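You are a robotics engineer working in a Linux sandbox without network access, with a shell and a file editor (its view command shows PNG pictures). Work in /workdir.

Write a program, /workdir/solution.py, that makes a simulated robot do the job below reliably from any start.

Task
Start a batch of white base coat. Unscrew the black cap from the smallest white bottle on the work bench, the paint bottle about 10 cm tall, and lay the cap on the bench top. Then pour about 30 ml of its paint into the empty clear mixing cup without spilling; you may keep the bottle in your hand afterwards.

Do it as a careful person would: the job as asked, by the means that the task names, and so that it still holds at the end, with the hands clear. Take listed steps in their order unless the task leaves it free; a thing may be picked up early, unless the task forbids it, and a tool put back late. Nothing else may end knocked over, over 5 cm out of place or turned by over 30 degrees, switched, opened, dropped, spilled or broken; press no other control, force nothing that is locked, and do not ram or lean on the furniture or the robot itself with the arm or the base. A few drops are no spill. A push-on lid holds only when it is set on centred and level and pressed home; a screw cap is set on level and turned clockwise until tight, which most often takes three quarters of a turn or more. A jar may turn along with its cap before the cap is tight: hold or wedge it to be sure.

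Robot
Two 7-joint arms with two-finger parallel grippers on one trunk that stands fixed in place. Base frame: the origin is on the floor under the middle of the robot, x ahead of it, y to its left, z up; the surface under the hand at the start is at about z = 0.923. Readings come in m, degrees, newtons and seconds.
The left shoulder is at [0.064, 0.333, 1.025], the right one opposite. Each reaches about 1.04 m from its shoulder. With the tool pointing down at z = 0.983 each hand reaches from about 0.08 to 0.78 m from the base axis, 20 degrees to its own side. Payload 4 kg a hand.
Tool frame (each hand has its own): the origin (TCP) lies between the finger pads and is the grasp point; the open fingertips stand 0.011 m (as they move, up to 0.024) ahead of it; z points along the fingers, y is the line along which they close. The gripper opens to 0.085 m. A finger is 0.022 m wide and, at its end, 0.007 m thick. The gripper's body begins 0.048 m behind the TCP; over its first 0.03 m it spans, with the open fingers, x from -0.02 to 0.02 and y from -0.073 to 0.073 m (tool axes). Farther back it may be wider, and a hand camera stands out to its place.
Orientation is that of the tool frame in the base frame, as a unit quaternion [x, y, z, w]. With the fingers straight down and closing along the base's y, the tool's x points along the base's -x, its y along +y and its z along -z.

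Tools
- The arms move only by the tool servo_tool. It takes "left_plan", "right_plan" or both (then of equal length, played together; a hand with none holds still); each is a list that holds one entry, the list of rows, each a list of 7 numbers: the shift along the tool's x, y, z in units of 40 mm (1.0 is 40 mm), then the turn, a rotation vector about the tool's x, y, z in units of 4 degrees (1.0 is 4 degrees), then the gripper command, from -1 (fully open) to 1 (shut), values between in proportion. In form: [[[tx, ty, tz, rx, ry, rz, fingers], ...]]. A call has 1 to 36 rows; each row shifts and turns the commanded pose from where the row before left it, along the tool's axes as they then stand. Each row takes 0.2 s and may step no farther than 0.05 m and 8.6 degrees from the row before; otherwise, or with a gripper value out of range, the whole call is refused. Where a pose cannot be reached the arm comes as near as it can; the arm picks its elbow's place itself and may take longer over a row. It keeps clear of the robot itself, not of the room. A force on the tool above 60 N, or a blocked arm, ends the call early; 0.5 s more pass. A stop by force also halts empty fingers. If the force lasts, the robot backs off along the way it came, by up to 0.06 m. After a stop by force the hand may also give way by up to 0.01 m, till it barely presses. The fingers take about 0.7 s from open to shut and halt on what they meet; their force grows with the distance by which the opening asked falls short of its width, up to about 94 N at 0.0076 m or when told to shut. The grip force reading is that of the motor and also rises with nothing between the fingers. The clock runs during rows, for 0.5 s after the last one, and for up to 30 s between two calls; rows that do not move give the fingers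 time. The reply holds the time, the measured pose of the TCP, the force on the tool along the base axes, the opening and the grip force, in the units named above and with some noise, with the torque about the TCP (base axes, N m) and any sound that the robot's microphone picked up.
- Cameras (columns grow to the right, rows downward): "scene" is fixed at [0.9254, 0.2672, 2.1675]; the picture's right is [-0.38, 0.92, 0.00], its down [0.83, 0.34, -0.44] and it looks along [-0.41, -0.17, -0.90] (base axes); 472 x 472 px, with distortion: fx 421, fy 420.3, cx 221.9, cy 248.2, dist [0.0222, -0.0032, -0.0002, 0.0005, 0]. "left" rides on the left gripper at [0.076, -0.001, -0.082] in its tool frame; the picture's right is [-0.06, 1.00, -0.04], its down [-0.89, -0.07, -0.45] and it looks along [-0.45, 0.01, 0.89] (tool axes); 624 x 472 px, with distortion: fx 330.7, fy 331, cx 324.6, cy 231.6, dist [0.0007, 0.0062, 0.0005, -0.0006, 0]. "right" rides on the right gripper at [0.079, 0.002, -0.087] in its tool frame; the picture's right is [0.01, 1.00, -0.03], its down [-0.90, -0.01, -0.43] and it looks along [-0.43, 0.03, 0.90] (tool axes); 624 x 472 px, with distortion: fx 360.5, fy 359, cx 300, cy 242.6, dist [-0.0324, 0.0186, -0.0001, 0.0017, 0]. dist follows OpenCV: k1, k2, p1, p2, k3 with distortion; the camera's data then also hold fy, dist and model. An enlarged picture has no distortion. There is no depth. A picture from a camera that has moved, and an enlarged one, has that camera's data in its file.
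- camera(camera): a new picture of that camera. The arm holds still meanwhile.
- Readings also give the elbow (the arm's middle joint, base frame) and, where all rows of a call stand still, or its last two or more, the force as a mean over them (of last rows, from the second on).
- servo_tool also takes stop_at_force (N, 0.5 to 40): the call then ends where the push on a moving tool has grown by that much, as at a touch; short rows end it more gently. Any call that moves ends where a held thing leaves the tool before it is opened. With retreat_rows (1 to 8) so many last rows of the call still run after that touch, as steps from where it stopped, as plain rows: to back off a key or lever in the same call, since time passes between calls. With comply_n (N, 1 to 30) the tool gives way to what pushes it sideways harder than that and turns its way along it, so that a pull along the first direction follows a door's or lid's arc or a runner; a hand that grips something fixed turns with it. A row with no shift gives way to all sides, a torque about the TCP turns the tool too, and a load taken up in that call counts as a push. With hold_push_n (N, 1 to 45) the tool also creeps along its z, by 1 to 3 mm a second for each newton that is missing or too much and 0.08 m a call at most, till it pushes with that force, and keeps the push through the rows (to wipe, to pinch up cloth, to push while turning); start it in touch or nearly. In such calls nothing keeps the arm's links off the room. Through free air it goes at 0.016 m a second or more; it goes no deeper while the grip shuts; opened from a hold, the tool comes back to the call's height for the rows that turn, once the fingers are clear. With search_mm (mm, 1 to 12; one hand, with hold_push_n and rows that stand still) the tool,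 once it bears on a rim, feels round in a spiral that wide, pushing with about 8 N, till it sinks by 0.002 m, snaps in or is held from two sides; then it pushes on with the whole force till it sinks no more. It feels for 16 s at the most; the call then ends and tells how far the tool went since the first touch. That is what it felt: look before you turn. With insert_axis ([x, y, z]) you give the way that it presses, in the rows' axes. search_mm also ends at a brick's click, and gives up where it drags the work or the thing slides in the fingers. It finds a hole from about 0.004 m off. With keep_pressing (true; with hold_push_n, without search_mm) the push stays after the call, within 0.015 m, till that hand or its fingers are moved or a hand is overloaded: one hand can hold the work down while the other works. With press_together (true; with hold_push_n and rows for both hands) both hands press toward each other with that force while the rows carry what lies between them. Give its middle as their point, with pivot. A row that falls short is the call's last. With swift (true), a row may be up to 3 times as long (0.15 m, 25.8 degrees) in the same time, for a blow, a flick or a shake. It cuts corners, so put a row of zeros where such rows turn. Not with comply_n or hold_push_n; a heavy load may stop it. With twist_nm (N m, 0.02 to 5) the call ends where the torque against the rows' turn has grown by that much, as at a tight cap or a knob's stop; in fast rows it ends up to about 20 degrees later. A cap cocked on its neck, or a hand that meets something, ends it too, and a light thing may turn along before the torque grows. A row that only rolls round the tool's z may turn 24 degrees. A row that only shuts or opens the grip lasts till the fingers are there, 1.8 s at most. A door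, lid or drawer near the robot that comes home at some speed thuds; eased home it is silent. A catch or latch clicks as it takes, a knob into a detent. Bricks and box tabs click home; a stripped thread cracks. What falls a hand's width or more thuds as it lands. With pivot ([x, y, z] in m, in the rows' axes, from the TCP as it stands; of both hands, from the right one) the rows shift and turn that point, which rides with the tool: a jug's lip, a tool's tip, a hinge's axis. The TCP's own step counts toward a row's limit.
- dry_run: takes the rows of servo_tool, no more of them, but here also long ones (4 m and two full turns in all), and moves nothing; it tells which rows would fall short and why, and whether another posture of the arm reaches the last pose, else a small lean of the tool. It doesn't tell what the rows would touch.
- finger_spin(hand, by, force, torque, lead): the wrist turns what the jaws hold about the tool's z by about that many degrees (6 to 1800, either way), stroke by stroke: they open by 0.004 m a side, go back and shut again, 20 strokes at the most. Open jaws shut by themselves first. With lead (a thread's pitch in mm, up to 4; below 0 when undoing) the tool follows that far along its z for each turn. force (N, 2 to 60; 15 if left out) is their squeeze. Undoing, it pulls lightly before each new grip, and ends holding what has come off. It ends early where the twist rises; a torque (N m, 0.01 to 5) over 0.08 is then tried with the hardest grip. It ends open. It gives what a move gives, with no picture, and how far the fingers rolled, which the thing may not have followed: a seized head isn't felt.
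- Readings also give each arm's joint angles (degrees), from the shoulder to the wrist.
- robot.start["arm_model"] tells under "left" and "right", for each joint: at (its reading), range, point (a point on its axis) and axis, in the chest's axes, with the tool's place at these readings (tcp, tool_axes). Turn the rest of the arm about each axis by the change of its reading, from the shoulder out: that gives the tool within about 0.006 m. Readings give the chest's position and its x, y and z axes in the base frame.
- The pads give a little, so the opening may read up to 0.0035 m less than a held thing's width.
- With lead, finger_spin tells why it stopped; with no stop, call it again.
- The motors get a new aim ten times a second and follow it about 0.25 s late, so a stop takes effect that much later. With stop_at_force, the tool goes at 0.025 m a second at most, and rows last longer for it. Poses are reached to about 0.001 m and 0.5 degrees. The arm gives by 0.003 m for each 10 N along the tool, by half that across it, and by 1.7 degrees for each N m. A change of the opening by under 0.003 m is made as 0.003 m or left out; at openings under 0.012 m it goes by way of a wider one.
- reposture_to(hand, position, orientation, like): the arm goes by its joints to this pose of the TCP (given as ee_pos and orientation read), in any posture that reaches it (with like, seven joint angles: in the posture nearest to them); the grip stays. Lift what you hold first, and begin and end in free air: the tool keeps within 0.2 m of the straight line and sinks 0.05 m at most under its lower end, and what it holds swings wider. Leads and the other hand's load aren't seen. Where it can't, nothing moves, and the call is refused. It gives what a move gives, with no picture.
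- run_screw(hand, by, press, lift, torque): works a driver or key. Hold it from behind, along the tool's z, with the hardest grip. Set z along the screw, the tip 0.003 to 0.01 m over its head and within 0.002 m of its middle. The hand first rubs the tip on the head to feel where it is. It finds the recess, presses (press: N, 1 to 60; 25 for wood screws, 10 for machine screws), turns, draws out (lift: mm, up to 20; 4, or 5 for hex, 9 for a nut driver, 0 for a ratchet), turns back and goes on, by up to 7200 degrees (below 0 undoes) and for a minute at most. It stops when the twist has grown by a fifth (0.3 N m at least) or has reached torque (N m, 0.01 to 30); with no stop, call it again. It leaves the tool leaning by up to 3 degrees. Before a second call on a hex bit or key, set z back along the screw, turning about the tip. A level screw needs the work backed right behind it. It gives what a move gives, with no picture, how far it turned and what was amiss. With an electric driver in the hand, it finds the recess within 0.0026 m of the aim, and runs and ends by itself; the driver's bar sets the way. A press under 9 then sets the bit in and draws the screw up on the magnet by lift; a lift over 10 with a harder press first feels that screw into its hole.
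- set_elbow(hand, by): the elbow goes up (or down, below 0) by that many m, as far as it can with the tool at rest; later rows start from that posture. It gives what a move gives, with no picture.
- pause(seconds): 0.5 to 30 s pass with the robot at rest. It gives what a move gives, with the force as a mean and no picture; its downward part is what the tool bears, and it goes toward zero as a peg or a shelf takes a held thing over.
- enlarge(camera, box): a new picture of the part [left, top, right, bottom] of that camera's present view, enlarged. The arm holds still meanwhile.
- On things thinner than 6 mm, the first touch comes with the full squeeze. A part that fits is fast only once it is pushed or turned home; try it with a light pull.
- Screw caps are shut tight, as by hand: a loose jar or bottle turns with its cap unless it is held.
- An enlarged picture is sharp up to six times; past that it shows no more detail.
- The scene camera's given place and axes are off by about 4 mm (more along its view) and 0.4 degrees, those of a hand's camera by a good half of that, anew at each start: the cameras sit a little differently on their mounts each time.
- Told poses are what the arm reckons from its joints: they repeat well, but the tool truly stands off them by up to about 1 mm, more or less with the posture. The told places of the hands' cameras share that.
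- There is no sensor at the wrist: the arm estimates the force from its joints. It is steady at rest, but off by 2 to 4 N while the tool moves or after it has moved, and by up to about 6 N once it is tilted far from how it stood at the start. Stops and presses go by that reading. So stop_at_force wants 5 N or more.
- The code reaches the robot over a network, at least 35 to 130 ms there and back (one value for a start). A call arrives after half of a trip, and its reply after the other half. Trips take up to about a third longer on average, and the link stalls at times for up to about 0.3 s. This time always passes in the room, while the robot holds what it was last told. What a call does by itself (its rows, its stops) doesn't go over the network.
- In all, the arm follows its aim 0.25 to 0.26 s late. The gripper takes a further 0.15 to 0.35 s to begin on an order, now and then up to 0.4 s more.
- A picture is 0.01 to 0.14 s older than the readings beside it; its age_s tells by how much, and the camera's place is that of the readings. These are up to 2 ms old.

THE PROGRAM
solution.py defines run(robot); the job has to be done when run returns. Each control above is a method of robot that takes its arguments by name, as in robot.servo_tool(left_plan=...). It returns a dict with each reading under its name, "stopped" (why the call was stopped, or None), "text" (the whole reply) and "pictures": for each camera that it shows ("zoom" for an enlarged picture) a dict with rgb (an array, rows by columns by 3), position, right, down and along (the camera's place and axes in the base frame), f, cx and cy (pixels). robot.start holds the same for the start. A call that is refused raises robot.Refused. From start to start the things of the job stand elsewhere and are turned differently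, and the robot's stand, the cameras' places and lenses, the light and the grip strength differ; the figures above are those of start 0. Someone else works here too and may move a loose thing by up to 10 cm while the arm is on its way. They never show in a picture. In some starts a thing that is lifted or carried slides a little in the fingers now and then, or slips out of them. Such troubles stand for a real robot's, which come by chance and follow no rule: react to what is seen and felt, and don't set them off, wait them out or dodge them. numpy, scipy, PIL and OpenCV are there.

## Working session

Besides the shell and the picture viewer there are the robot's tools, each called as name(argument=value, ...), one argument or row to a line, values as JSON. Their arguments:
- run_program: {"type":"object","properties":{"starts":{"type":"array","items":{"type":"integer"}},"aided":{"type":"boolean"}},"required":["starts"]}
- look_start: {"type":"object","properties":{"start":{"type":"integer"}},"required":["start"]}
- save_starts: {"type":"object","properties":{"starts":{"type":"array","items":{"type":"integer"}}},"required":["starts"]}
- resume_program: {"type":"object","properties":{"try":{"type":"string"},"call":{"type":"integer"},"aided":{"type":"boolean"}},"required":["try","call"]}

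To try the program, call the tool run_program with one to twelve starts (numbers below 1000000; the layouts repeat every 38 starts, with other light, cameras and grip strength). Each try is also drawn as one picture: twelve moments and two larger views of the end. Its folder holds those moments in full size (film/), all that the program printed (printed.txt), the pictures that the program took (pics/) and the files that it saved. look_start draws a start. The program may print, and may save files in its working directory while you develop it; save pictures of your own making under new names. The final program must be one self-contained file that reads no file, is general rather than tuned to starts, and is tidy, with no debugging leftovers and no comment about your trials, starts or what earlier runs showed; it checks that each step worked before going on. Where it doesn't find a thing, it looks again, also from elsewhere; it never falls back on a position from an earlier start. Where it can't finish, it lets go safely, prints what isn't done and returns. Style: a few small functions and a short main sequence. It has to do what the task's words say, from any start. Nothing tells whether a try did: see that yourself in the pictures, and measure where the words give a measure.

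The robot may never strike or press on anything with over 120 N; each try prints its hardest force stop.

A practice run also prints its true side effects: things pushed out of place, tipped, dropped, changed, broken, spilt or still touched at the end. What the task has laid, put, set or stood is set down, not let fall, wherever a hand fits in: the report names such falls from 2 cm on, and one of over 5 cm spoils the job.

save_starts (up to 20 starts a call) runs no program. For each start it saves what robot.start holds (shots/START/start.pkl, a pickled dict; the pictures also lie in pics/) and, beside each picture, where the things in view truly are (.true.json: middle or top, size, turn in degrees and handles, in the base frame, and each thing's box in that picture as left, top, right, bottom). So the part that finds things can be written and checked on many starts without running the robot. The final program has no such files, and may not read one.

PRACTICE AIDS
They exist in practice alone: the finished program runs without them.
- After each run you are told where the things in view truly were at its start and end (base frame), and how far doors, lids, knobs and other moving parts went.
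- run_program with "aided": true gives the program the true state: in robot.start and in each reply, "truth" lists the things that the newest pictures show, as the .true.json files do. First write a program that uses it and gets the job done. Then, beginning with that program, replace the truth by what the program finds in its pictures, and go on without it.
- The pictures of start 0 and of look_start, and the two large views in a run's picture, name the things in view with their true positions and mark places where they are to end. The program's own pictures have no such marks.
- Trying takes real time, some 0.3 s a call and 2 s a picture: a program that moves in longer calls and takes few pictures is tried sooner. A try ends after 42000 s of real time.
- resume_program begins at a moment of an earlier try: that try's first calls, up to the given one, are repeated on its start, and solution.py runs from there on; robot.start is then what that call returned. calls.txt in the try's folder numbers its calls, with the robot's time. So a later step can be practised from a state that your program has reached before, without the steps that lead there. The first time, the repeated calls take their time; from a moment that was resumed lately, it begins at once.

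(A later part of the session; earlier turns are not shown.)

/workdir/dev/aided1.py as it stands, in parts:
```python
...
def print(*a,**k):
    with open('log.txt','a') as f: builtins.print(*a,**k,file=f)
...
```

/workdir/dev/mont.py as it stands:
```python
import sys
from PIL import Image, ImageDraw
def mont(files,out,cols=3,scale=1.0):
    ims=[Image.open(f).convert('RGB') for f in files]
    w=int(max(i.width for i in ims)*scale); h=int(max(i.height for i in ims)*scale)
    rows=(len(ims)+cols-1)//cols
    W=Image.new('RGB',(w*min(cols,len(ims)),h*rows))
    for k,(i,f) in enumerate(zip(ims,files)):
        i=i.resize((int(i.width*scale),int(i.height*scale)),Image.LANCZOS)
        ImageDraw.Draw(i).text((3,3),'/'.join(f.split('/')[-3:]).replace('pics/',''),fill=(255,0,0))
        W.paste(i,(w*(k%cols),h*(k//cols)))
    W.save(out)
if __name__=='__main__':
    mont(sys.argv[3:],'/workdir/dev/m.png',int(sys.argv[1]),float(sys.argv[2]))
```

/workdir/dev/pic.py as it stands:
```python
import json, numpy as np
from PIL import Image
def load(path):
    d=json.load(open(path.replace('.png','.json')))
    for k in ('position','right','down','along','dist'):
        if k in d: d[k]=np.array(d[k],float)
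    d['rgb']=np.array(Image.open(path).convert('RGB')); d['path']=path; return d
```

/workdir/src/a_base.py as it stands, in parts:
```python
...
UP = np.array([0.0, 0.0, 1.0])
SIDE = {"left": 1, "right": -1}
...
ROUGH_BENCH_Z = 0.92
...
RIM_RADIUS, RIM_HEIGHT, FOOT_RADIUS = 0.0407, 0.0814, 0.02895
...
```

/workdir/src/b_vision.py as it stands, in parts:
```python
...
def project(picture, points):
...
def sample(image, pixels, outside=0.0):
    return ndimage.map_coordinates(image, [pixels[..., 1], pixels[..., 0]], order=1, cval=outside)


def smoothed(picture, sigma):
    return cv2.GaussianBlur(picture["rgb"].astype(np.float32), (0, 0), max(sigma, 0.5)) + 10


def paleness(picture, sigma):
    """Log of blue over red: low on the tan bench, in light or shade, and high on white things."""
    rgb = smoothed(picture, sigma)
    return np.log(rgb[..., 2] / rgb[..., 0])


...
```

View /workdir/dev/m.png

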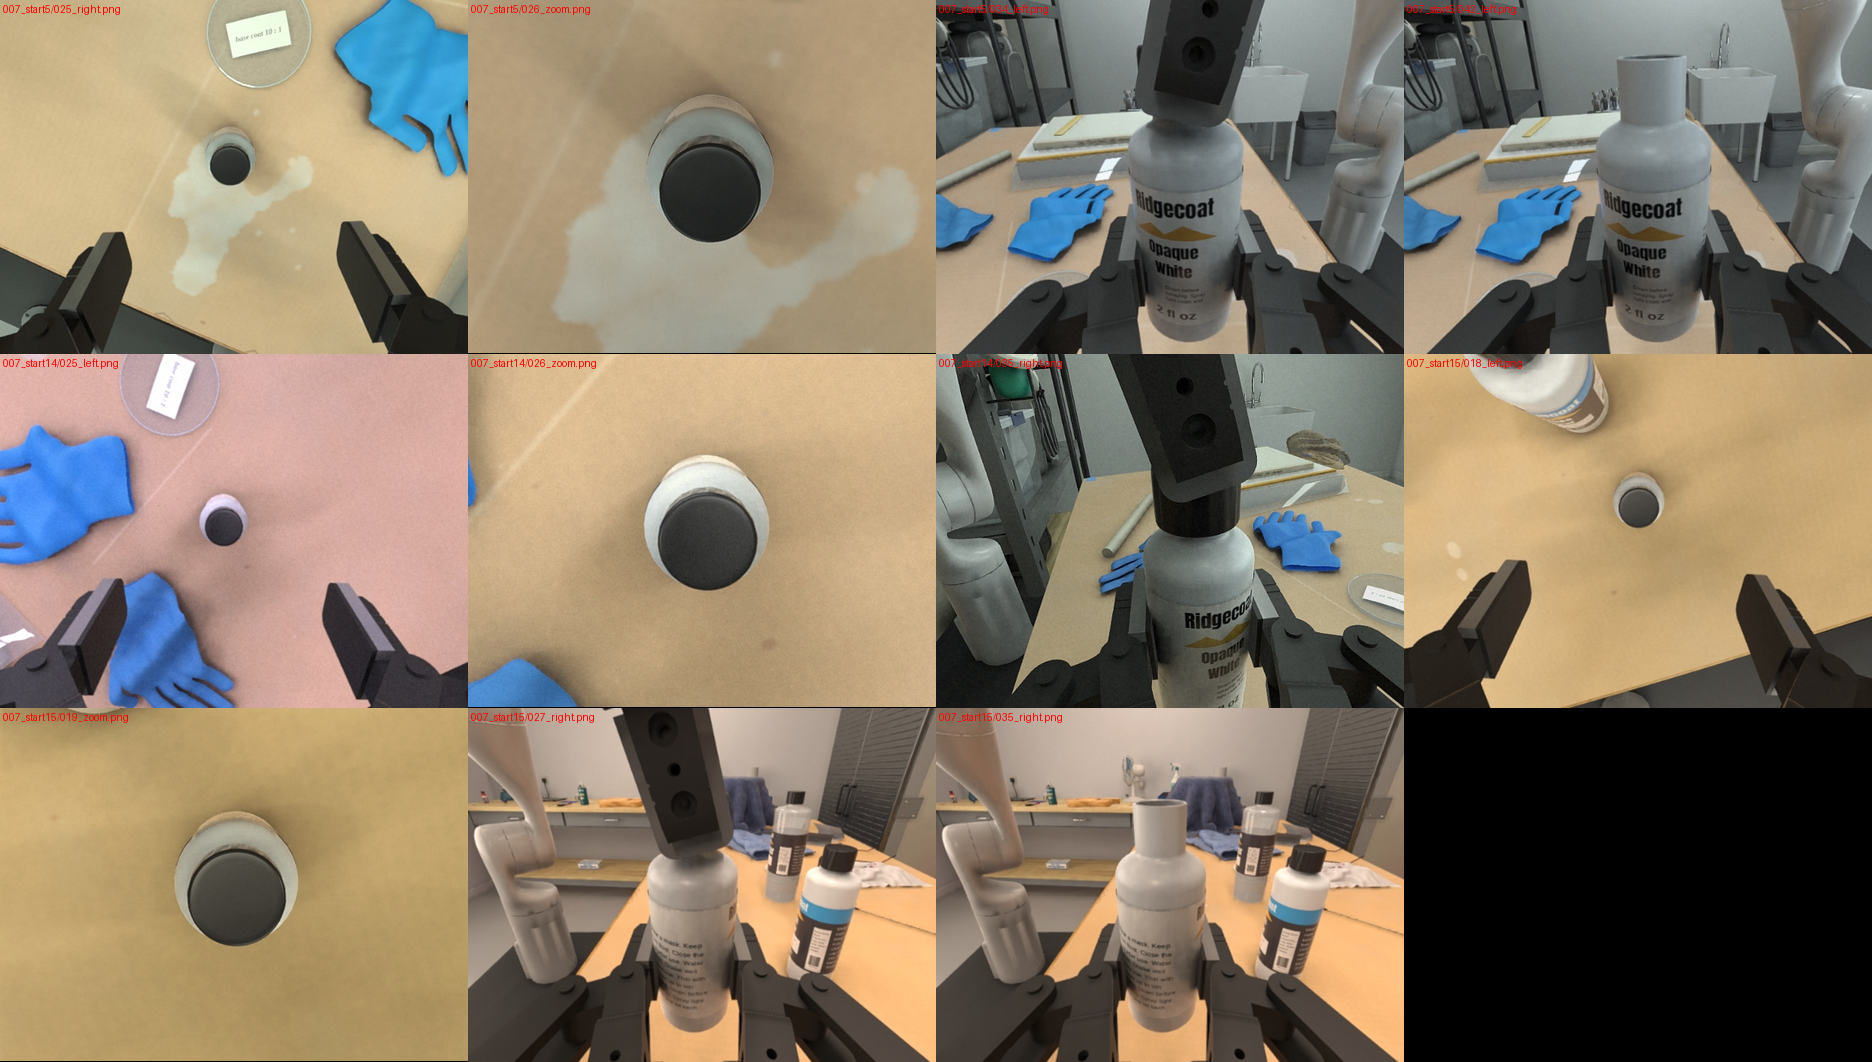

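```bash
cd /workdir/dev && cat > sv.py <<'EOF'
import sys,glob,json,time
exec(open('/workdir/src/a_base.py').read()); exec(open('/workdir/src/b_vision.py').read())
from pic import load; from PIL import Image
np.set_printoptions(precision=3,suppress=True,linewidth=170)
CELL = 0.004
GRID = np.mgrid[0.2:1.0:CELL, -0.5:0.5:CELL, 0:1].T[0]

def layers(pictures):
    for picture in pictures:
        rgb = smoothed(picture, 1.0)
        pixels = project(picture, np.mgrid[0.3:0.85:0.01, -0.3:0.3:0.01, 0:1].T + ROUGH_BENCH_Z * UP)
        tints = sample(paleness(picture, 2.0), pixels, np.nan)
        warm = pixels[tints < np.nanpercentile(tints, 10) + 0.07]
        bench = [np.median(sample(channel, warm)) for channel in cv2.split(rgb)]
        light = rgb.max(-1) / bench[0]
        dark = np.clip((0.75 - light) / 0.25, 0, 1)
        picture.update(light=light, bare=(np.ptp(np.log(rgb / bench), axis=-1) < 0.1) & (light > 0.6),
            blobs=ndimage.gaussian_filter(dark, 5) - ndimage.gaussian_filter(dark, 16),
            ridges=np.clip((paleness(picture, 1.0) - paleness(picture, 2.5)) / 0.015, -1, 1))
    fingers = ndimage.binary_opening(np.max([p["light"] for p in pictures], 0) < 0.5, iterations=8)
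    fingers = ndimage.binary_dilation(fingers, iterations=14)
    for picture, key in product(pictures, ("light", "bare", "blobs", "ridges")):
        picture[key] = np.where(fingers, np.nan, picture[key]).astype(np.float32)
    return pictures

def seen(views, key, points):
    return np.array([sample(v[key], project(v, points), np.nan) for v in views])

def agreed(values, least=3):
    return np.nansum(values, 0) / np.maximum(np.isfinite(values).sum(0), least)

def dark_things(views, heights):
    points = GRID + heights[:, None, None, None] * UP
    b = seen(views, "blobs", points)
    score = agreed(np.minimum(b,0.6))
    peaks = (score > 0.2) & (score == ndimage.maximum_filter(score, 9))
    P = points[peaks]; L = seen(views,"light",P)
    return P, score[peaks], np.nanmax(L,0), np.isfinite(L).sum(0)

def cup_scores(views, z):
    kernel = np.zeros((47, 47), np.float32)
    g = np.mgrid[0.2:1.0:0.002, -0.5:0.5:0.002, 0:1].T[0]
    r = np.hypot(*np.mgrid[-23:24, -23:24]) * 0.002
    kernel = np.clip(1 - np.abs(r - RIM_RADIUS) / 0.0015, 0, 1); kernel /= kernel.sum()
    maps = seen(views, "ridges", g + (z + RIM_HEIGHT) * UP)
    sc = [ndimage.maximum_filter(cv2.filter2D(np.nan_to_num(m), -1, kernel), 3) + 0*m for m in maps]
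    return g, agreed(np.array(sc))
def views_of(d,n=4):
    fs=sorted(glob.glob(d+'/pics/*.png'))
    fs=[f for f in fs if '/000_' in f and 'scene' not in f]+[f for f in fs if '/000_' not in f][:4] if n==4 else [f for f in fs if '/000_' not in f][:6]
    return sum((layers([load(f) for f in fs if h in f]) for h in SIDE),[])
if __name__=='__main__':
    for s in range(4,16):
        d=f'/workdir/runs/007_start{s}'; t0=time.time()
        V=views_of(d); T=json.load(open(d+'/seen.json')); z0=T['white paint bottle']['foot_top_z'][0]
        P,S,L,N=dark_things(V,np.arange(0.98,1.17,0.008))
        print('start',s,round(time.time()-t0,1))
        for p,sc,l,n in zip(P,S,L,N):
            if l>0.75: continue
            nm,t=min(((k,t) for k,t in T.items() if 'centre' in t and 'cap' not in k),key=lambda kt:np.linalg.norm(p[:2]-kt[1]['centre'][:2]))
            body=agreed(seen(V,'light',p-np.outer([0.03,0.045,0.06,0.075],UP)),1).mean()
            print('  ',nm[:12],((p-[*t['centre'][:2],z0])*1000).round(),'%.2f %.2f %d %.2f'%(sc,l,n,body))
        g,c=cup_scores(V,z0); k=np.unravel_index(c.argmax(),c.shape); far=np.linalg.norm(g-g[k],axis=-1)>0.03
        print('   cup',((g[k][:2]-T['mixing cup']['centre'][:2])*1000).round(),c.max().round(2),c[far].max().round(2))
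EOF
python3 sv.py; nproc
```

```text
start 4 1.1
   white paint  [ 154. -236.   55.] 0.21 0.60 3 0.94
   cotton swab [ 113. -140.   55.] 0.21 0.62 3 0.92
   cotton swab [ 117. -104.   55.] 0.21 0.63 3 0.92
   cotton swab [121. -44.  55.] 0.20 0.63 3 0.92
   gloss clear  [17. -6. 55.] 0.37 0.53 6 0.65
   cotton swab [137. 124.  55.] 0.29 0.49 3 0.87
   reducer bott [-9. 19. 55.] 0.29 0.57 3 0.63
   white paint  [174.  48.  63.] 0.20 0.62 3 0.92
   reducer bott [ -1. -21.  63.] 0.35 0.47 4 0.67
   candy paint  [-55.   9.  63.] 0.31 0.35 2 0.51
   candy paint  [ 9.  9. 63.] 0.39 0.23 3 0.46
   white paint  [166.  -4.  71.] 0.20 0.60 3 0.92
   white paint  [ 2. -4. 95.] 0.60 0.38 5 0.83
   white paint  [-2.  0. 95.] 0.60 0.39 5 0.87
   white paint  [ 2.  0. 95.] 0.60 0.39 5 0.83
   white paint  [ -6.   0. 103.] 0.60 0.40 5 0.88
   gloss clear  [  1.  -2. 151.] 0.52 0.36 4 0.70
   reducer bott [ -9.  -5. 191.] 0.26 0.28 2 0.70
   reducer bott [  7. -33. 239.] 0.26 0.27 2 0.71
   cup [ 1. -1.] 0.7 0.3
start 5 1.0
   nitrile glov [344.  13.  67.] 0.23 0.52 3 0.93
   mixing cup [ 191. -261.   67.] 0.25 0.54 3 0.94
   mixing cup [ 191. -105.   67.] 0.20 0.56 3 0.90
   cotton swab [182. -31.  67.] 0.20 0.55 3 0.91
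   candy paint  [  0. -13.  67.] 0.26 0.30 2 0.39
   mixing cup [ 187. -145.   75.] 0.22 0.52 3 0.92
   white paint  [-2.  2. 91.] 0.58 0.48 4 0.69
   reducer bott [ 14. -21. 107.] 0.24 0.43 3 0.51
   gloss clear  [  5.   0. 147.] 0.51 0.43 4 0.71
   nitrile glov [-44. -75. 155.] 0.21 0.25 2 0.59
   nitrile glov [ 80.  21. 179.] 0.29 0.59 3 0.86
   white paint  [-78. -14. 251.] 0.20 0.31 1 0.87
   white paint  [-54.  98. 251.] 0.27 0.34 2 0.90
   cup [1. 1.] 0.97 0.27
start 6 1.0
   nitrile glov [342. -71.  61.] 0.22 0.48 3 0.82
   nitrile glov [342. -23.  61.] 0.21 0.57 3 0.87
   nitrile glov [338.   5.  61.] 0.21 0.60 4 0.93
   nitrile glov [346. 101.  61.] 0.21 0.62 4 0.92
   cotton swab [95. 38. 61.] 0.20 0.63 4 0.84
   reducer bott [  3. -27.  61.] 0.23 0.50 3 0.65
   candy paint  [-12. -20.  61.] 0.23 0.38 2 0.59
   candy paint  [-60.   8.  61.] 0.32 0.33 2 0.65
   gloss clear  [-19. -15.  77.] 0.30 0.75 6 0.63
   reducer bott [-29.   5.  77.] 0.22 0.36 2 0.63
   white paint  [ 0. -1. 85.] 0.59 0.45 4 0.82
   candy paint  [ 4. 12. 85.] 0.27 0.73 3 0.47
   nitrile glov [326. 133. 101.] 0.20 0.62 3 0.87
   reducer bott [  3. -27. 117.] 0.29 0.49 3 0.57
   gloss clear  [ -3.   1. 149.] 0.54 0.45 4 0.69
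   reducer bott [-49. -19. 149.] 0.26 0.34 2 0.44
   reducer bott [ -1.  -3. 189.] 0.30 0.23 2 0.77
   nitrile glov [190.  61. 197.] 0.22 0.61 3 0.84
   white paint  [-68. -53. 213.] 0.20 0.29 1 0.96
   white paint  [-68. -49. 213.] 0.20 0.34 1 0.95
   white paint  [-72. -53. 221.] 0.20 0.33 1 0.96
   white paint  [-68. -53. 221.] 0.20 0.29 1 0.96
   white paint  [-68. -49. 221.] 0.20 0.29 1 0.98
   white paint  [-76. -57. 229.] 0.20 0.33 1 0.96
   white paint  [-72. -57. 229.] 0.20 0.29 1 0.94
   white paint  [-72. -53. 229.] 0.20 0.30 1 0.96
   reducer bott [-57. -55. 229.] 0.23 0.25 2 0.72
   white paint  [-80. -61. 237.] 0.20 0.32 1 0.94
   white paint  [-76. -61. 237.] 0.20 0.29 1 0.92
   white paint  [-76. -57. 237.] 0.20 0.29 1 0.95
   white paint  [-84. -65. 245.] 0.20 0.30 1 0.93
   white paint  [-84. -61. 245.] 0.20 0.31 1 0.95
   white paint  [-80. -61. 245.] 0.20 0.29 1 0.92
   gloss clear  [-23.  -3. 245.] 0.26 0.66 2 0.74
   cup [ 1. -4.] 0.84 0.31
start 7 1.0
   nitrile glov [145. -42.  68.] 0.30 0.50 3 0.92
   nitrile glov [145.  82.  68.] 0.23 0.53 3 0.91
   cotton swab [100.  15.  68.] 0.20 0.56 4 0.89
   reducer bott [-14.  10.  68.] 0.22 0.47 2 0.78
   cotton swab [100. 115.  68.] 0.22 0.57 3 0.90
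   white paint  [176. 126.  76.] 0.22 0.52 3 0.85
   mixing cup [187. -43.  76.] 0.21 0.55 3 0.85
   candy paint  [ 5. -4. 76.] 0.41 0.47 3 0.50
   reducer bott [ -2. -38.  84.] 0.33 0.54 3 0.75
   white paint  [ 4. -2. 92.] 0.59 0.39 4 0.83
   nitrile glov [109.  26. 132.] 0.26 0.52 3 0.87
   reducer bott [ -6. -42. 140.] 0.27 0.63 3 0.65
   gloss clear  [  1.  -1. 148.] 0.58 0.49 3 0.73
   gloss clear  [-47. 107. 148.] 0.31 0.46 2 0.95
   white paint  [ 96.  10. 212.] 0.25 0.55 3 0.84
   gloss clear  [-19.  -1. 244.] 0.37 0.48 2 0.78
   white paint  [-28.  -6. 252.] 0.27 0.53 2 0.83
   cup [-1. -1.] 0.99 0.28
start 8 1.1
   white paint  [ 132. -176.   51.] 0.32 0.37 3 0.94
   white paint  [140.  36.  51.] 0.21 0.67 4 0.94
   cotton swab [ 146. -216.   51.] 0.20 0.71 4 0.67
   cotton swab [154. -20.  51.] 0.23 0.69 3 0.65
   cotton swab [154.  32.  51.] 0.22 0.72 3 0.63
   candy paint  [21. 23. 51.] 0.36 0.26 3 0.49
   candy paint  [-55.  31.  51.] 0.30 0.37 2 0.55
   cotton swab [106. 296.  51.] 0.24 0.43 2 0.87
   reducer bott [ 10. -19.  59.] 0.31 0.62 3 0.69
   reducer bott [-22.  -3.  59.] 0.23 0.45 2 0.63
   cotton swab [86.  0. 83.] 0.23 0.68 4 0.84
   white paint  [ 0. -4. 91.] 0.59 0.30 4 0.75
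   cotton swab [ 74. -24.  91.] 0.23 0.67 4 0.88
   candy paint  [-7. -9. 99.] 0.36 0.29 2 0.60
   reducer bott [-22.  -3. 115.] 0.23 0.38 2 0.50
   reducer bott [ 34. -23. 139.] 0.30 0.61 3 0.66
   gloss clear  [ -7.  -0. 163.] 0.55 0.49 4 0.71
   white paint  [ -4. -44. 187.] 0.24 0.64 3 0.88
   nitrile glov [-59. -15. 195.] 0.22 0.46 2 1.04
   candy paint  [221.  75. 195.] 0.23 0.48 2 0.70
   candy paint  [141.  23. 203.] 0.21 0.54 2 1.01
   white paint  [-32.  12. 219.] 0.37 0.68 3 0.87
   cup [ 2. -2.] 0.63 0.32
start 9 1.0
   nitrile glov [153. -87.  55.] 0.32 0.50 3 0.90
   nitrile glov [145.  97.  55.] 0.23 0.60 3 0.91
   nitrile glov [141. 137.  55.] 0.22 0.60 4 0.96
   cotton swab [74. 37. 55.] 0.22 0.59 4 0.85
   cotton swab [70. 57. 55.] 0.22 0.60 3 0.88
   reducer bott [  2. -21.  55.] 0.21 0.37 2 0.70
   cotton swab [ 66. 133.  55.] 0.20 0.59 3 0.87
   cotton swab [ 66. 161.  55.] 0.20 0.59 3 0.87
   gloss clear  [-23.   6.  71.] 0.30 0.73 5 0.66
   white paint  [ 0.  4. 87.] 0.58 0.48 4 0.76
   candy paint  [ 2. -1. 95.] 0.26 0.22 2 0.31
   nitrile glov [113. -11. 119.] 0.25 0.58 3 0.87
   paper slip [ -53. -262.  127.] 0.21 0.29 2 0.68
   reducer bott [ -6. -37. 135.] 0.20 0.34 2 0.43
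   nitrile glov [ 73. 177. 167.] 0.22 0.61 3 0.83
   gloss clear  [  1.  -2. 167.] 0.52 0.35 4 0.67
   nitrile glov [ 77.  49. 175.] 0.25 0.61 3 0.83
   reducer bott [-18. -69. 175.] 0.20 0.36 2 0.55
   nitrile glov [ 57.  85. 207.] 0.24 0.62 3 0.86
   white paint  [-76. -36. 223.] 0.20 0.31 1 0.91
   white paint  [-84. -40. 231.] 0.20 0.31 1 0.95
   white paint  [-80. -40. 231.] 0.20 0.31 1 0.92
   white paint  [-80. -36. 231.] 0.20 0.30 1 0.94
   nitrile glov [ 41. 113. 231.] 0.25 0.65 3 0.86
   white paint  [-88. -40. 239.] 0.20 0.36 1 0.92
   white paint  [-84. -40. 239.] 0.20 0.30 1 0.92
   cup [-2.  0.] 0.59 0.29
start 10 1.0
   nitrile glov [138. -31.  68.] 0.22 0.57 3 0.92
   nitrile glov [150. 117.  68.] 0.21 0.61 3 0.92
   cotton swab [  81. -229.   68.] 0.20 0.63 3 0.89
   cotton swab [97. 75. 68.] 0.22 0.65 4 0.87
   candy paint  [ -7. -13.  68.] 0.46 0.31 3 0.46
   white paint  [ 2.  1. 76.] 0.56 0.49 3 0.90
   candy paint  [253.  91.  76.] 0.27 0.55 2 0.95
   cotton swab [ 97. 191.  84.] 0.22 0.66 3 0.85
   candy paint  [ 1.  7. 84.] 0.46 0.37 3 0.40
   reducer bott [  3. -30. 100.] 0.29 0.59 3 0.70
   cotton swab [ 57. 115. 140.] 0.20 0.66 3 0.84
   cotton swab [ 45.  47. 148.] 0.20 0.65 4 0.78
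   gloss clear  [ -8.  -1. 164.] 0.58 0.42 3 0.84
   gloss clear  [-268.  -81.  172.] 0.23 0.15 2 0.97
   white paint  [-46. -27. 196.] 0.20 0.45 1 1.03
   white paint  [-46. -31. 204.] 0.20 0.43 1 1.01
   white paint  [-46. -27. 204.] 0.20 0.42 1 1.02
   white paint  [-50. -31. 212.] 0.20 0.42 1 1.06
   white paint  [-50. -27. 212.] 0.20 0.41 1 1.03
   white paint  [-54. -35. 220.] 0.20 0.44 1 0.99
   white paint  [-54. -31. 220.] 0.20 0.43 1 1.08
   white paint  [-50. -31. 220.] 0.20 0.40 1 1.00
   white paint  [-58. -35. 228.] 0.20 0.43 1 0.97
   white paint  [-54. -35. 228.] 0.20 0.40 1 1.05
   white paint  [-62. -35. 236.] 0.20 0.43 1 0.97
   white paint  [-58. -35. 236.] 0.20 0.41 1 1.05
   white paint  [ 10.  17. 236.] 0.20 0.46 2 0.90
   white paint  [-66. -39. 244.] 0.20 0.47 1 0.96
   white paint  [-62. -39. 244.] 0.20 0.41 1 0.97
   cotton swab [ -15. -109.  244.] 0.22 0.50 2 0.83
   white paint  [-66. -39. 252.] 0.20 0.41 1 0.98
   cup [-2. -2.] 0.98 0.31
start 11 0.9
   nitrile glov [146.   9.  61.] 0.22 0.48 3 0.88
   nitrile glov [142. 129.  61.] 0.25 0.55 3 0.89
   nitrile glov [138. 197.  61.] 0.20 0.55 3 0.93
   candy paint  [ 9. -2. 61.] 0.33 0.29 2 0.48
   candy paint  [-51.  18.  61.] 0.23 0.60 2 0.69
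   gloss clear  [-18. -13.  69.] 0.34 0.74 6 0.64
   cotton swab [ 63. -37.  69.] 0.23 0.64 3 0.95
   white paint  [ 2. -4. 85.] 0.58 0.48 4 0.77
   paper slip [ -57. -217.  101.] 0.22 0.28 2 0.75
   reducer bott [  2. -20. 101.] 0.28 0.49 3 0.61
   reducer bott [ 38. -20. 149.] 0.23 0.40 2 0.76
   gloss clear  [ -2.  -1. 165.] 0.57 0.35 4 0.69
   white paint  [-42.  56. 173.] 0.20 0.28 1 0.88
   white paint  [-46.  64. 181.] 0.20 0.26 1 0.88
   reducer bott [  6.   4. 181.] 0.32 0.34 2 0.77
   white paint  [-46.  64. 189.] 0.20 0.25 1 0.91
   white paint  [-46.  68. 189.] 0.20 0.26 1 0.87
   candy paint  [197. 106. 189.] 0.20 0.51 2 0.72
   white paint  [-50.  72. 197.] 0.20 0.25 1 0.86
   white paint  [-50.  76. 197.] 0.20 0.29 1 0.86
   white paint  [-54.  76. 205.] 0.20 0.25 1 0.82
   white paint  [-50.  76. 205.] 0.20 0.25 1 0.81
   white paint  [-54.  80. 205.] 0.20 0.28 1 0.82
   white paint  [-54.  80. 213.] 0.20 0.25 1 0.82
   white paint  [-58.  84. 213.] 0.20 0.26 1 0.82
   white paint  [-54.  84. 213.] 0.20 0.25 1 0.80
   white paint  [-58.  88. 213.] 0.20 0.25 1 0.82
   white paint  [-66.  96. 229.] 0.20 0.29 1 0.84
   reducer bott [ 26. -28. 237.] 0.35 0.26 2 0.58
   white paint  [-70. 104. 245.] 0.20 0.25 1 0.84
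   cup [ 1. -1.] 0.7 0.31
start 12 1.1
   mixing cup [-86. -24.  62.] 0.27 0.49 3 0.42
   gloss clear  [-17.   7.  78.] 0.40 0.42 4 0.58
   reducer bott [ 38. 195.  78.] 0.27 0.55 2 0.82
   mixing cup [-58. 256.  86.] 0.23 0.74 3 0.69
   white paint  [ 2.  1. 94.] 0.59 0.56 5 0.82
   mixing cup [-314. -384.  118.] 0.27 0.36 2 0.74
   mixing cup [-106.  -92.  118.] 0.27 0.49 3 0.57
   reducer bott [-22.   3. 118.] 0.44 0.38 4 0.56
   reducer bott [-18. -25. 134.] 0.44 0.36 3 0.56
   reducer bott [ 86.  27. 134.] 0.36 0.24 2 0.76
   mixing cup [-114.  -16.  158.] 0.26 0.48 3 0.51
   gloss clear  [  3.   3. 158.] 0.59 0.27 3 0.94
   mixing cup [-210.  -56.  166.] 0.26 0.25 3 0.48
   mixing cup [-126.  -92.  198.] 0.22 0.48 2 0.58
   reducer bott [-14.  -5. 206.] 0.36 0.26 2 0.79
   mixing cup [-278. -344.  222.] 0.26 0.54 2 0.48
   mixing cup [-134. -264.  230.] 0.22 0.53 2 0.76
   mixing cup [-134. -132.  238.] 0.29 0.45 2 0.64
   reducer bott [-62.  67. 238.] 0.24 0.65 2 0.92
   gloss clear  [-57.  23. 246.] 0.31 0.40 2 0.73
   cup [ 2. -2.] 0.98 0.31
start 13 1.0
   gloss clear  [-19. -13.  69.] 0.48 0.43 4 0.67
   white paint  [ 2. -2. 85.] 0.50 0.63 6 0.83
   white paint  [-202.   58.   85.] 0.23 0.34 3 0.39
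   gloss clear  [ 17. 203.  85.] 0.33 0.41 3 0.58
   white paint  [ 146. -170.  109.] 0.20 0.62 3 0.88
   gloss clear  [-31. 203. 125.] 0.32 0.38 2 0.49
   white paint  [ 186. -382.  149.] 0.20 0.39 1 1.01
   gloss clear  [  1.  -1. 149.] 0.60 0.31 3 0.88
   gloss clear  [  1.   3. 149.] 0.60 0.31 3 0.88
   white paint  [ 174. -370.  157.] 0.20 0.39 1 1.01
   white paint  [ 178. -370.  157.] 0.20 0.38 1 1.00
   white paint  [ 162. -354.  165.] 0.20 0.40 1 1.01
   white paint  [ 166. -354.  165.] 0.20 0.38 1 1.01
   white paint  [ 154. -342.  173.] 0.20 0.39 1 1.02
   white paint  [ 142. -326.  181.] 0.20 0.39 1 1.02
   white paint  [ 146. -326.  181.] 0.20 0.38 1 1.01
   white paint  [ 134. -314.  189.] 0.20 0.39 1 1.02
   white paint  [ 134. -310.  189.] 0.20 0.38 1 1.00
   white paint  [ 122. -298.  197.] 0.20 0.39 1 1.00
   gloss clear  [  5. 215. 197.] 0.40 0.28 2 0.73
   white paint  [ 114. -286.  205.] 0.20 0.39 1 1.00
   white paint  [ 114. -282.  205.] 0.20 0.37 1 1.00
   gloss clear  [-91.  -9. 221.] 0.33 0.69 3 0.73
   white paint  [-262.  -46.  237.] 0.21 0.65 3 0.65
   white paint  [  54. -206.  245.] 0.22 0.58 2 0.82
   mixing cup [-211.  -95.  253.] 0.27 0.51 3 0.42
   cup [-3. -1.] 0.99 0.34
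start 14 1.0
   candy paint  [ 2. 13. 68.] 0.28 0.32 2 0.44
   reducer bott [ 24. -42.  68.] 0.25 0.60 3 0.51
   reducer bott [-20.  -2.  68.] 0.33 0.37 3 0.58
   gloss clear  [-16.  -5.  68.] 0.33 0.69 6 0.51
   white paint  [ 4. -1. 92.] 0.53 0.62 5 0.75
   nitrile glov [-67.  72. 100.] 0.21 0.53 2 0.88
   reducer bott [-52.  22. 148.] 0.31 0.36 3 0.63
   gloss clear  [ -4.  -1. 172.] 0.51 0.55 3 0.65
   reducer bott [  8. -10. 196.] 0.35 0.41 2 0.85
   white paint  [-72. -85. 204.] 0.37 0.54 3 0.87
   white paint  [-104.  103.  204.] 0.28 0.43 2 0.85
   white paint  [-108.   71.  220.] 0.24 0.31 2 0.94
   white paint  [ -64. -121.  252.] 0.28 0.56 3 0.89
   white paint  [-120.   15.  252.] 0.20 0.37 1 0.80
   cup [ 0. -1.] 0.99 0.28
start 15 1.1
   gloss clear  [20. -4. 68.] 0.37 0.53 5 0.55
   cotton swab [185.  -6.  68.] 0.25 0.55 3 0.86
   cotton swab [189. 142.  68.] 0.22 0.66 3 0.92
   reducer bott [ 14. -11.  76.] 0.45 0.45 3 0.53
   cotton swab [185.  70.  84.] 0.22 0.55 3 0.84
   white paint  [-3.  1. 92.] 0.55 0.58 4 0.81
   candy paint  [  3.   0. 100.] 0.43 0.26 4 0.50
   reducer bott [-54. -11. 148.] 0.25 0.36 2 0.79
   gloss clear  [  4.  -8. 164.] 0.52 0.48 3 0.71
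   reducer bott [  2.  -3. 180.] 0.33 0.29 2 0.88
   white paint  [  5. -91. 212.] 0.27 0.26 2 0.82
   gloss clear  [ -8.   4. 228.] 0.30 0.47 2 0.54
   cup [-2.  1.] 0.85 0.35
2
```

```bash
cd /workdir/dev && cat > sv2.py <<'EOF'
exec(open('sv.py').read().split("if __name__")[0])
import warnings; warnings.simplefilter('ignore')
def maps(V,z):
    bare=agreed(seen(V,'bare',GRID+z*UP),1)
    heights=z+np.arange(0.02,0.24,0.008)
    points=GRID+heights[:,None,None,None]*UP
    L=seen(V,'light',points); Bv=agreed(seen(V,'bare',points),1)
    col=np.cumsum(Bv,0)/np.arange(1,len(heights)+1)[:,None,None]
    tall=(~(L>0.65).any(0))&(np.isfinite(L).sum(0)>=2)&(col<0.12)
    H=(tall*(heights-z)[:,None,None]).max(0)
    return bare,H
out=[]
for s in range(4,16):
    d=f'/workdir/runs/007_start{s}'; V=views_of(d); T=json.load(open(d+'/seen.json')); z0=T['white paint bottle']['foot_top_z'][0]
    bare,H=maps(V,z0)
    im=np.dstack([bare*120+40]*3).astype(np.uint8); c=cv2.applyColorMap((H/0.24*255).astype(np.uint8),cv2.COLORMAP_JET)[...,::-1]; im[H>0.05]=c[H>0.05]
    im=cv2.resize(im,None,fx=2,fy=2,interpolation=cv2.INTER_NEAREST)
    for k,t in T.items():
        if k.endswith('bottle') or k=='mixing cup': cv2.circle(im,(int((t['centre'][0]-0.2)/0.002),int((t['centre'][1]+0.5)/0.002)),int(t['size'][0]/0.004),(255,255,255),1)
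    out.append(im)
Image.fromarray(np.vstack([np.hstack(out[i:i+4]) for i in (0,4,8)])).save('m.png')
EOF
python3 sv2.py
```

```text
(no output)
```

View /workdir/dev/m.png

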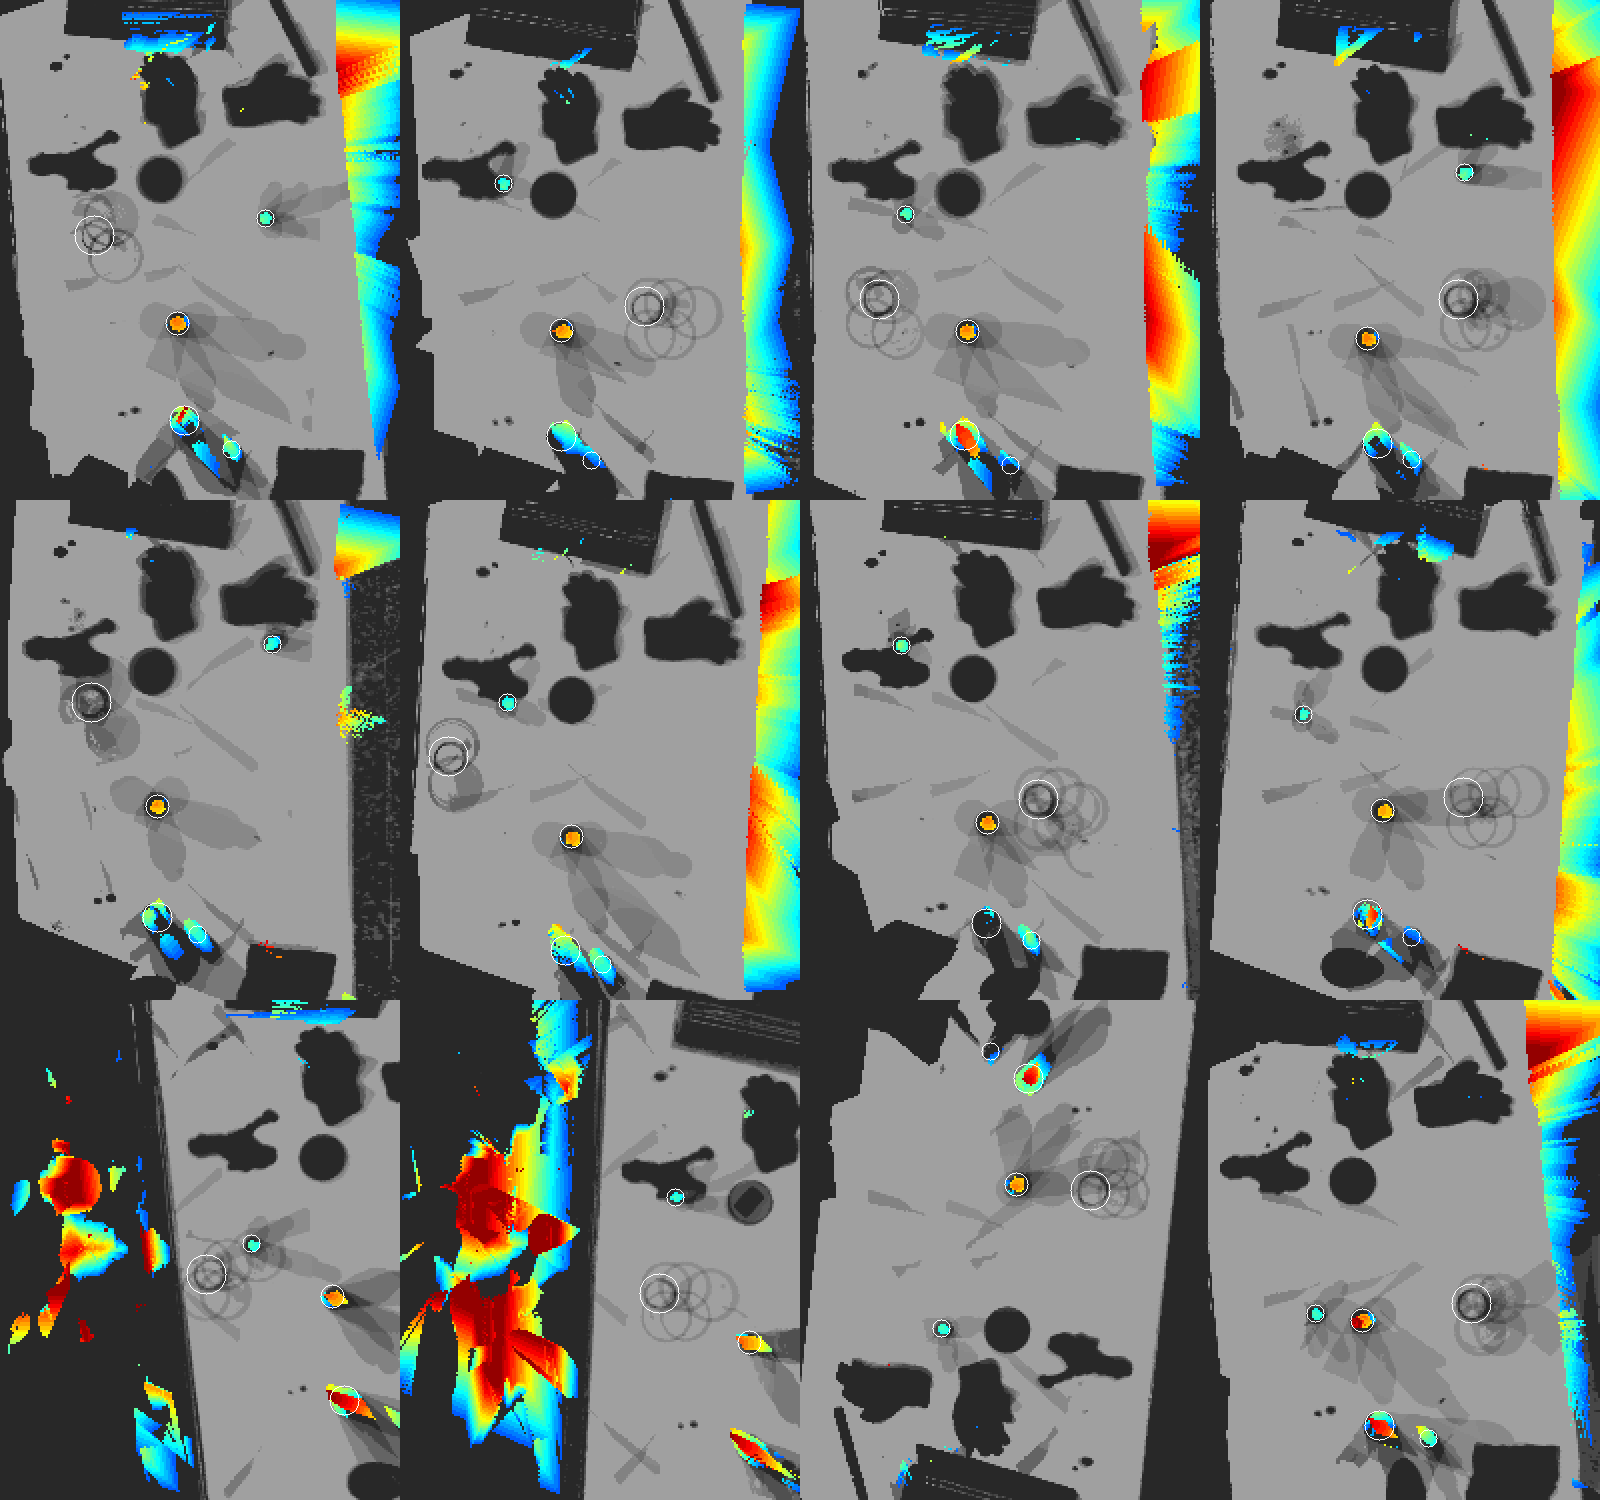

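```bash
cd /workdir && python3 dev/mont.py 4 0.6 $(for s in 5 15; do ls runs/007_start$s/pics/*.png | grep -v /000_ | sed -n 9,12p; done)
```

```text
(no output)
```

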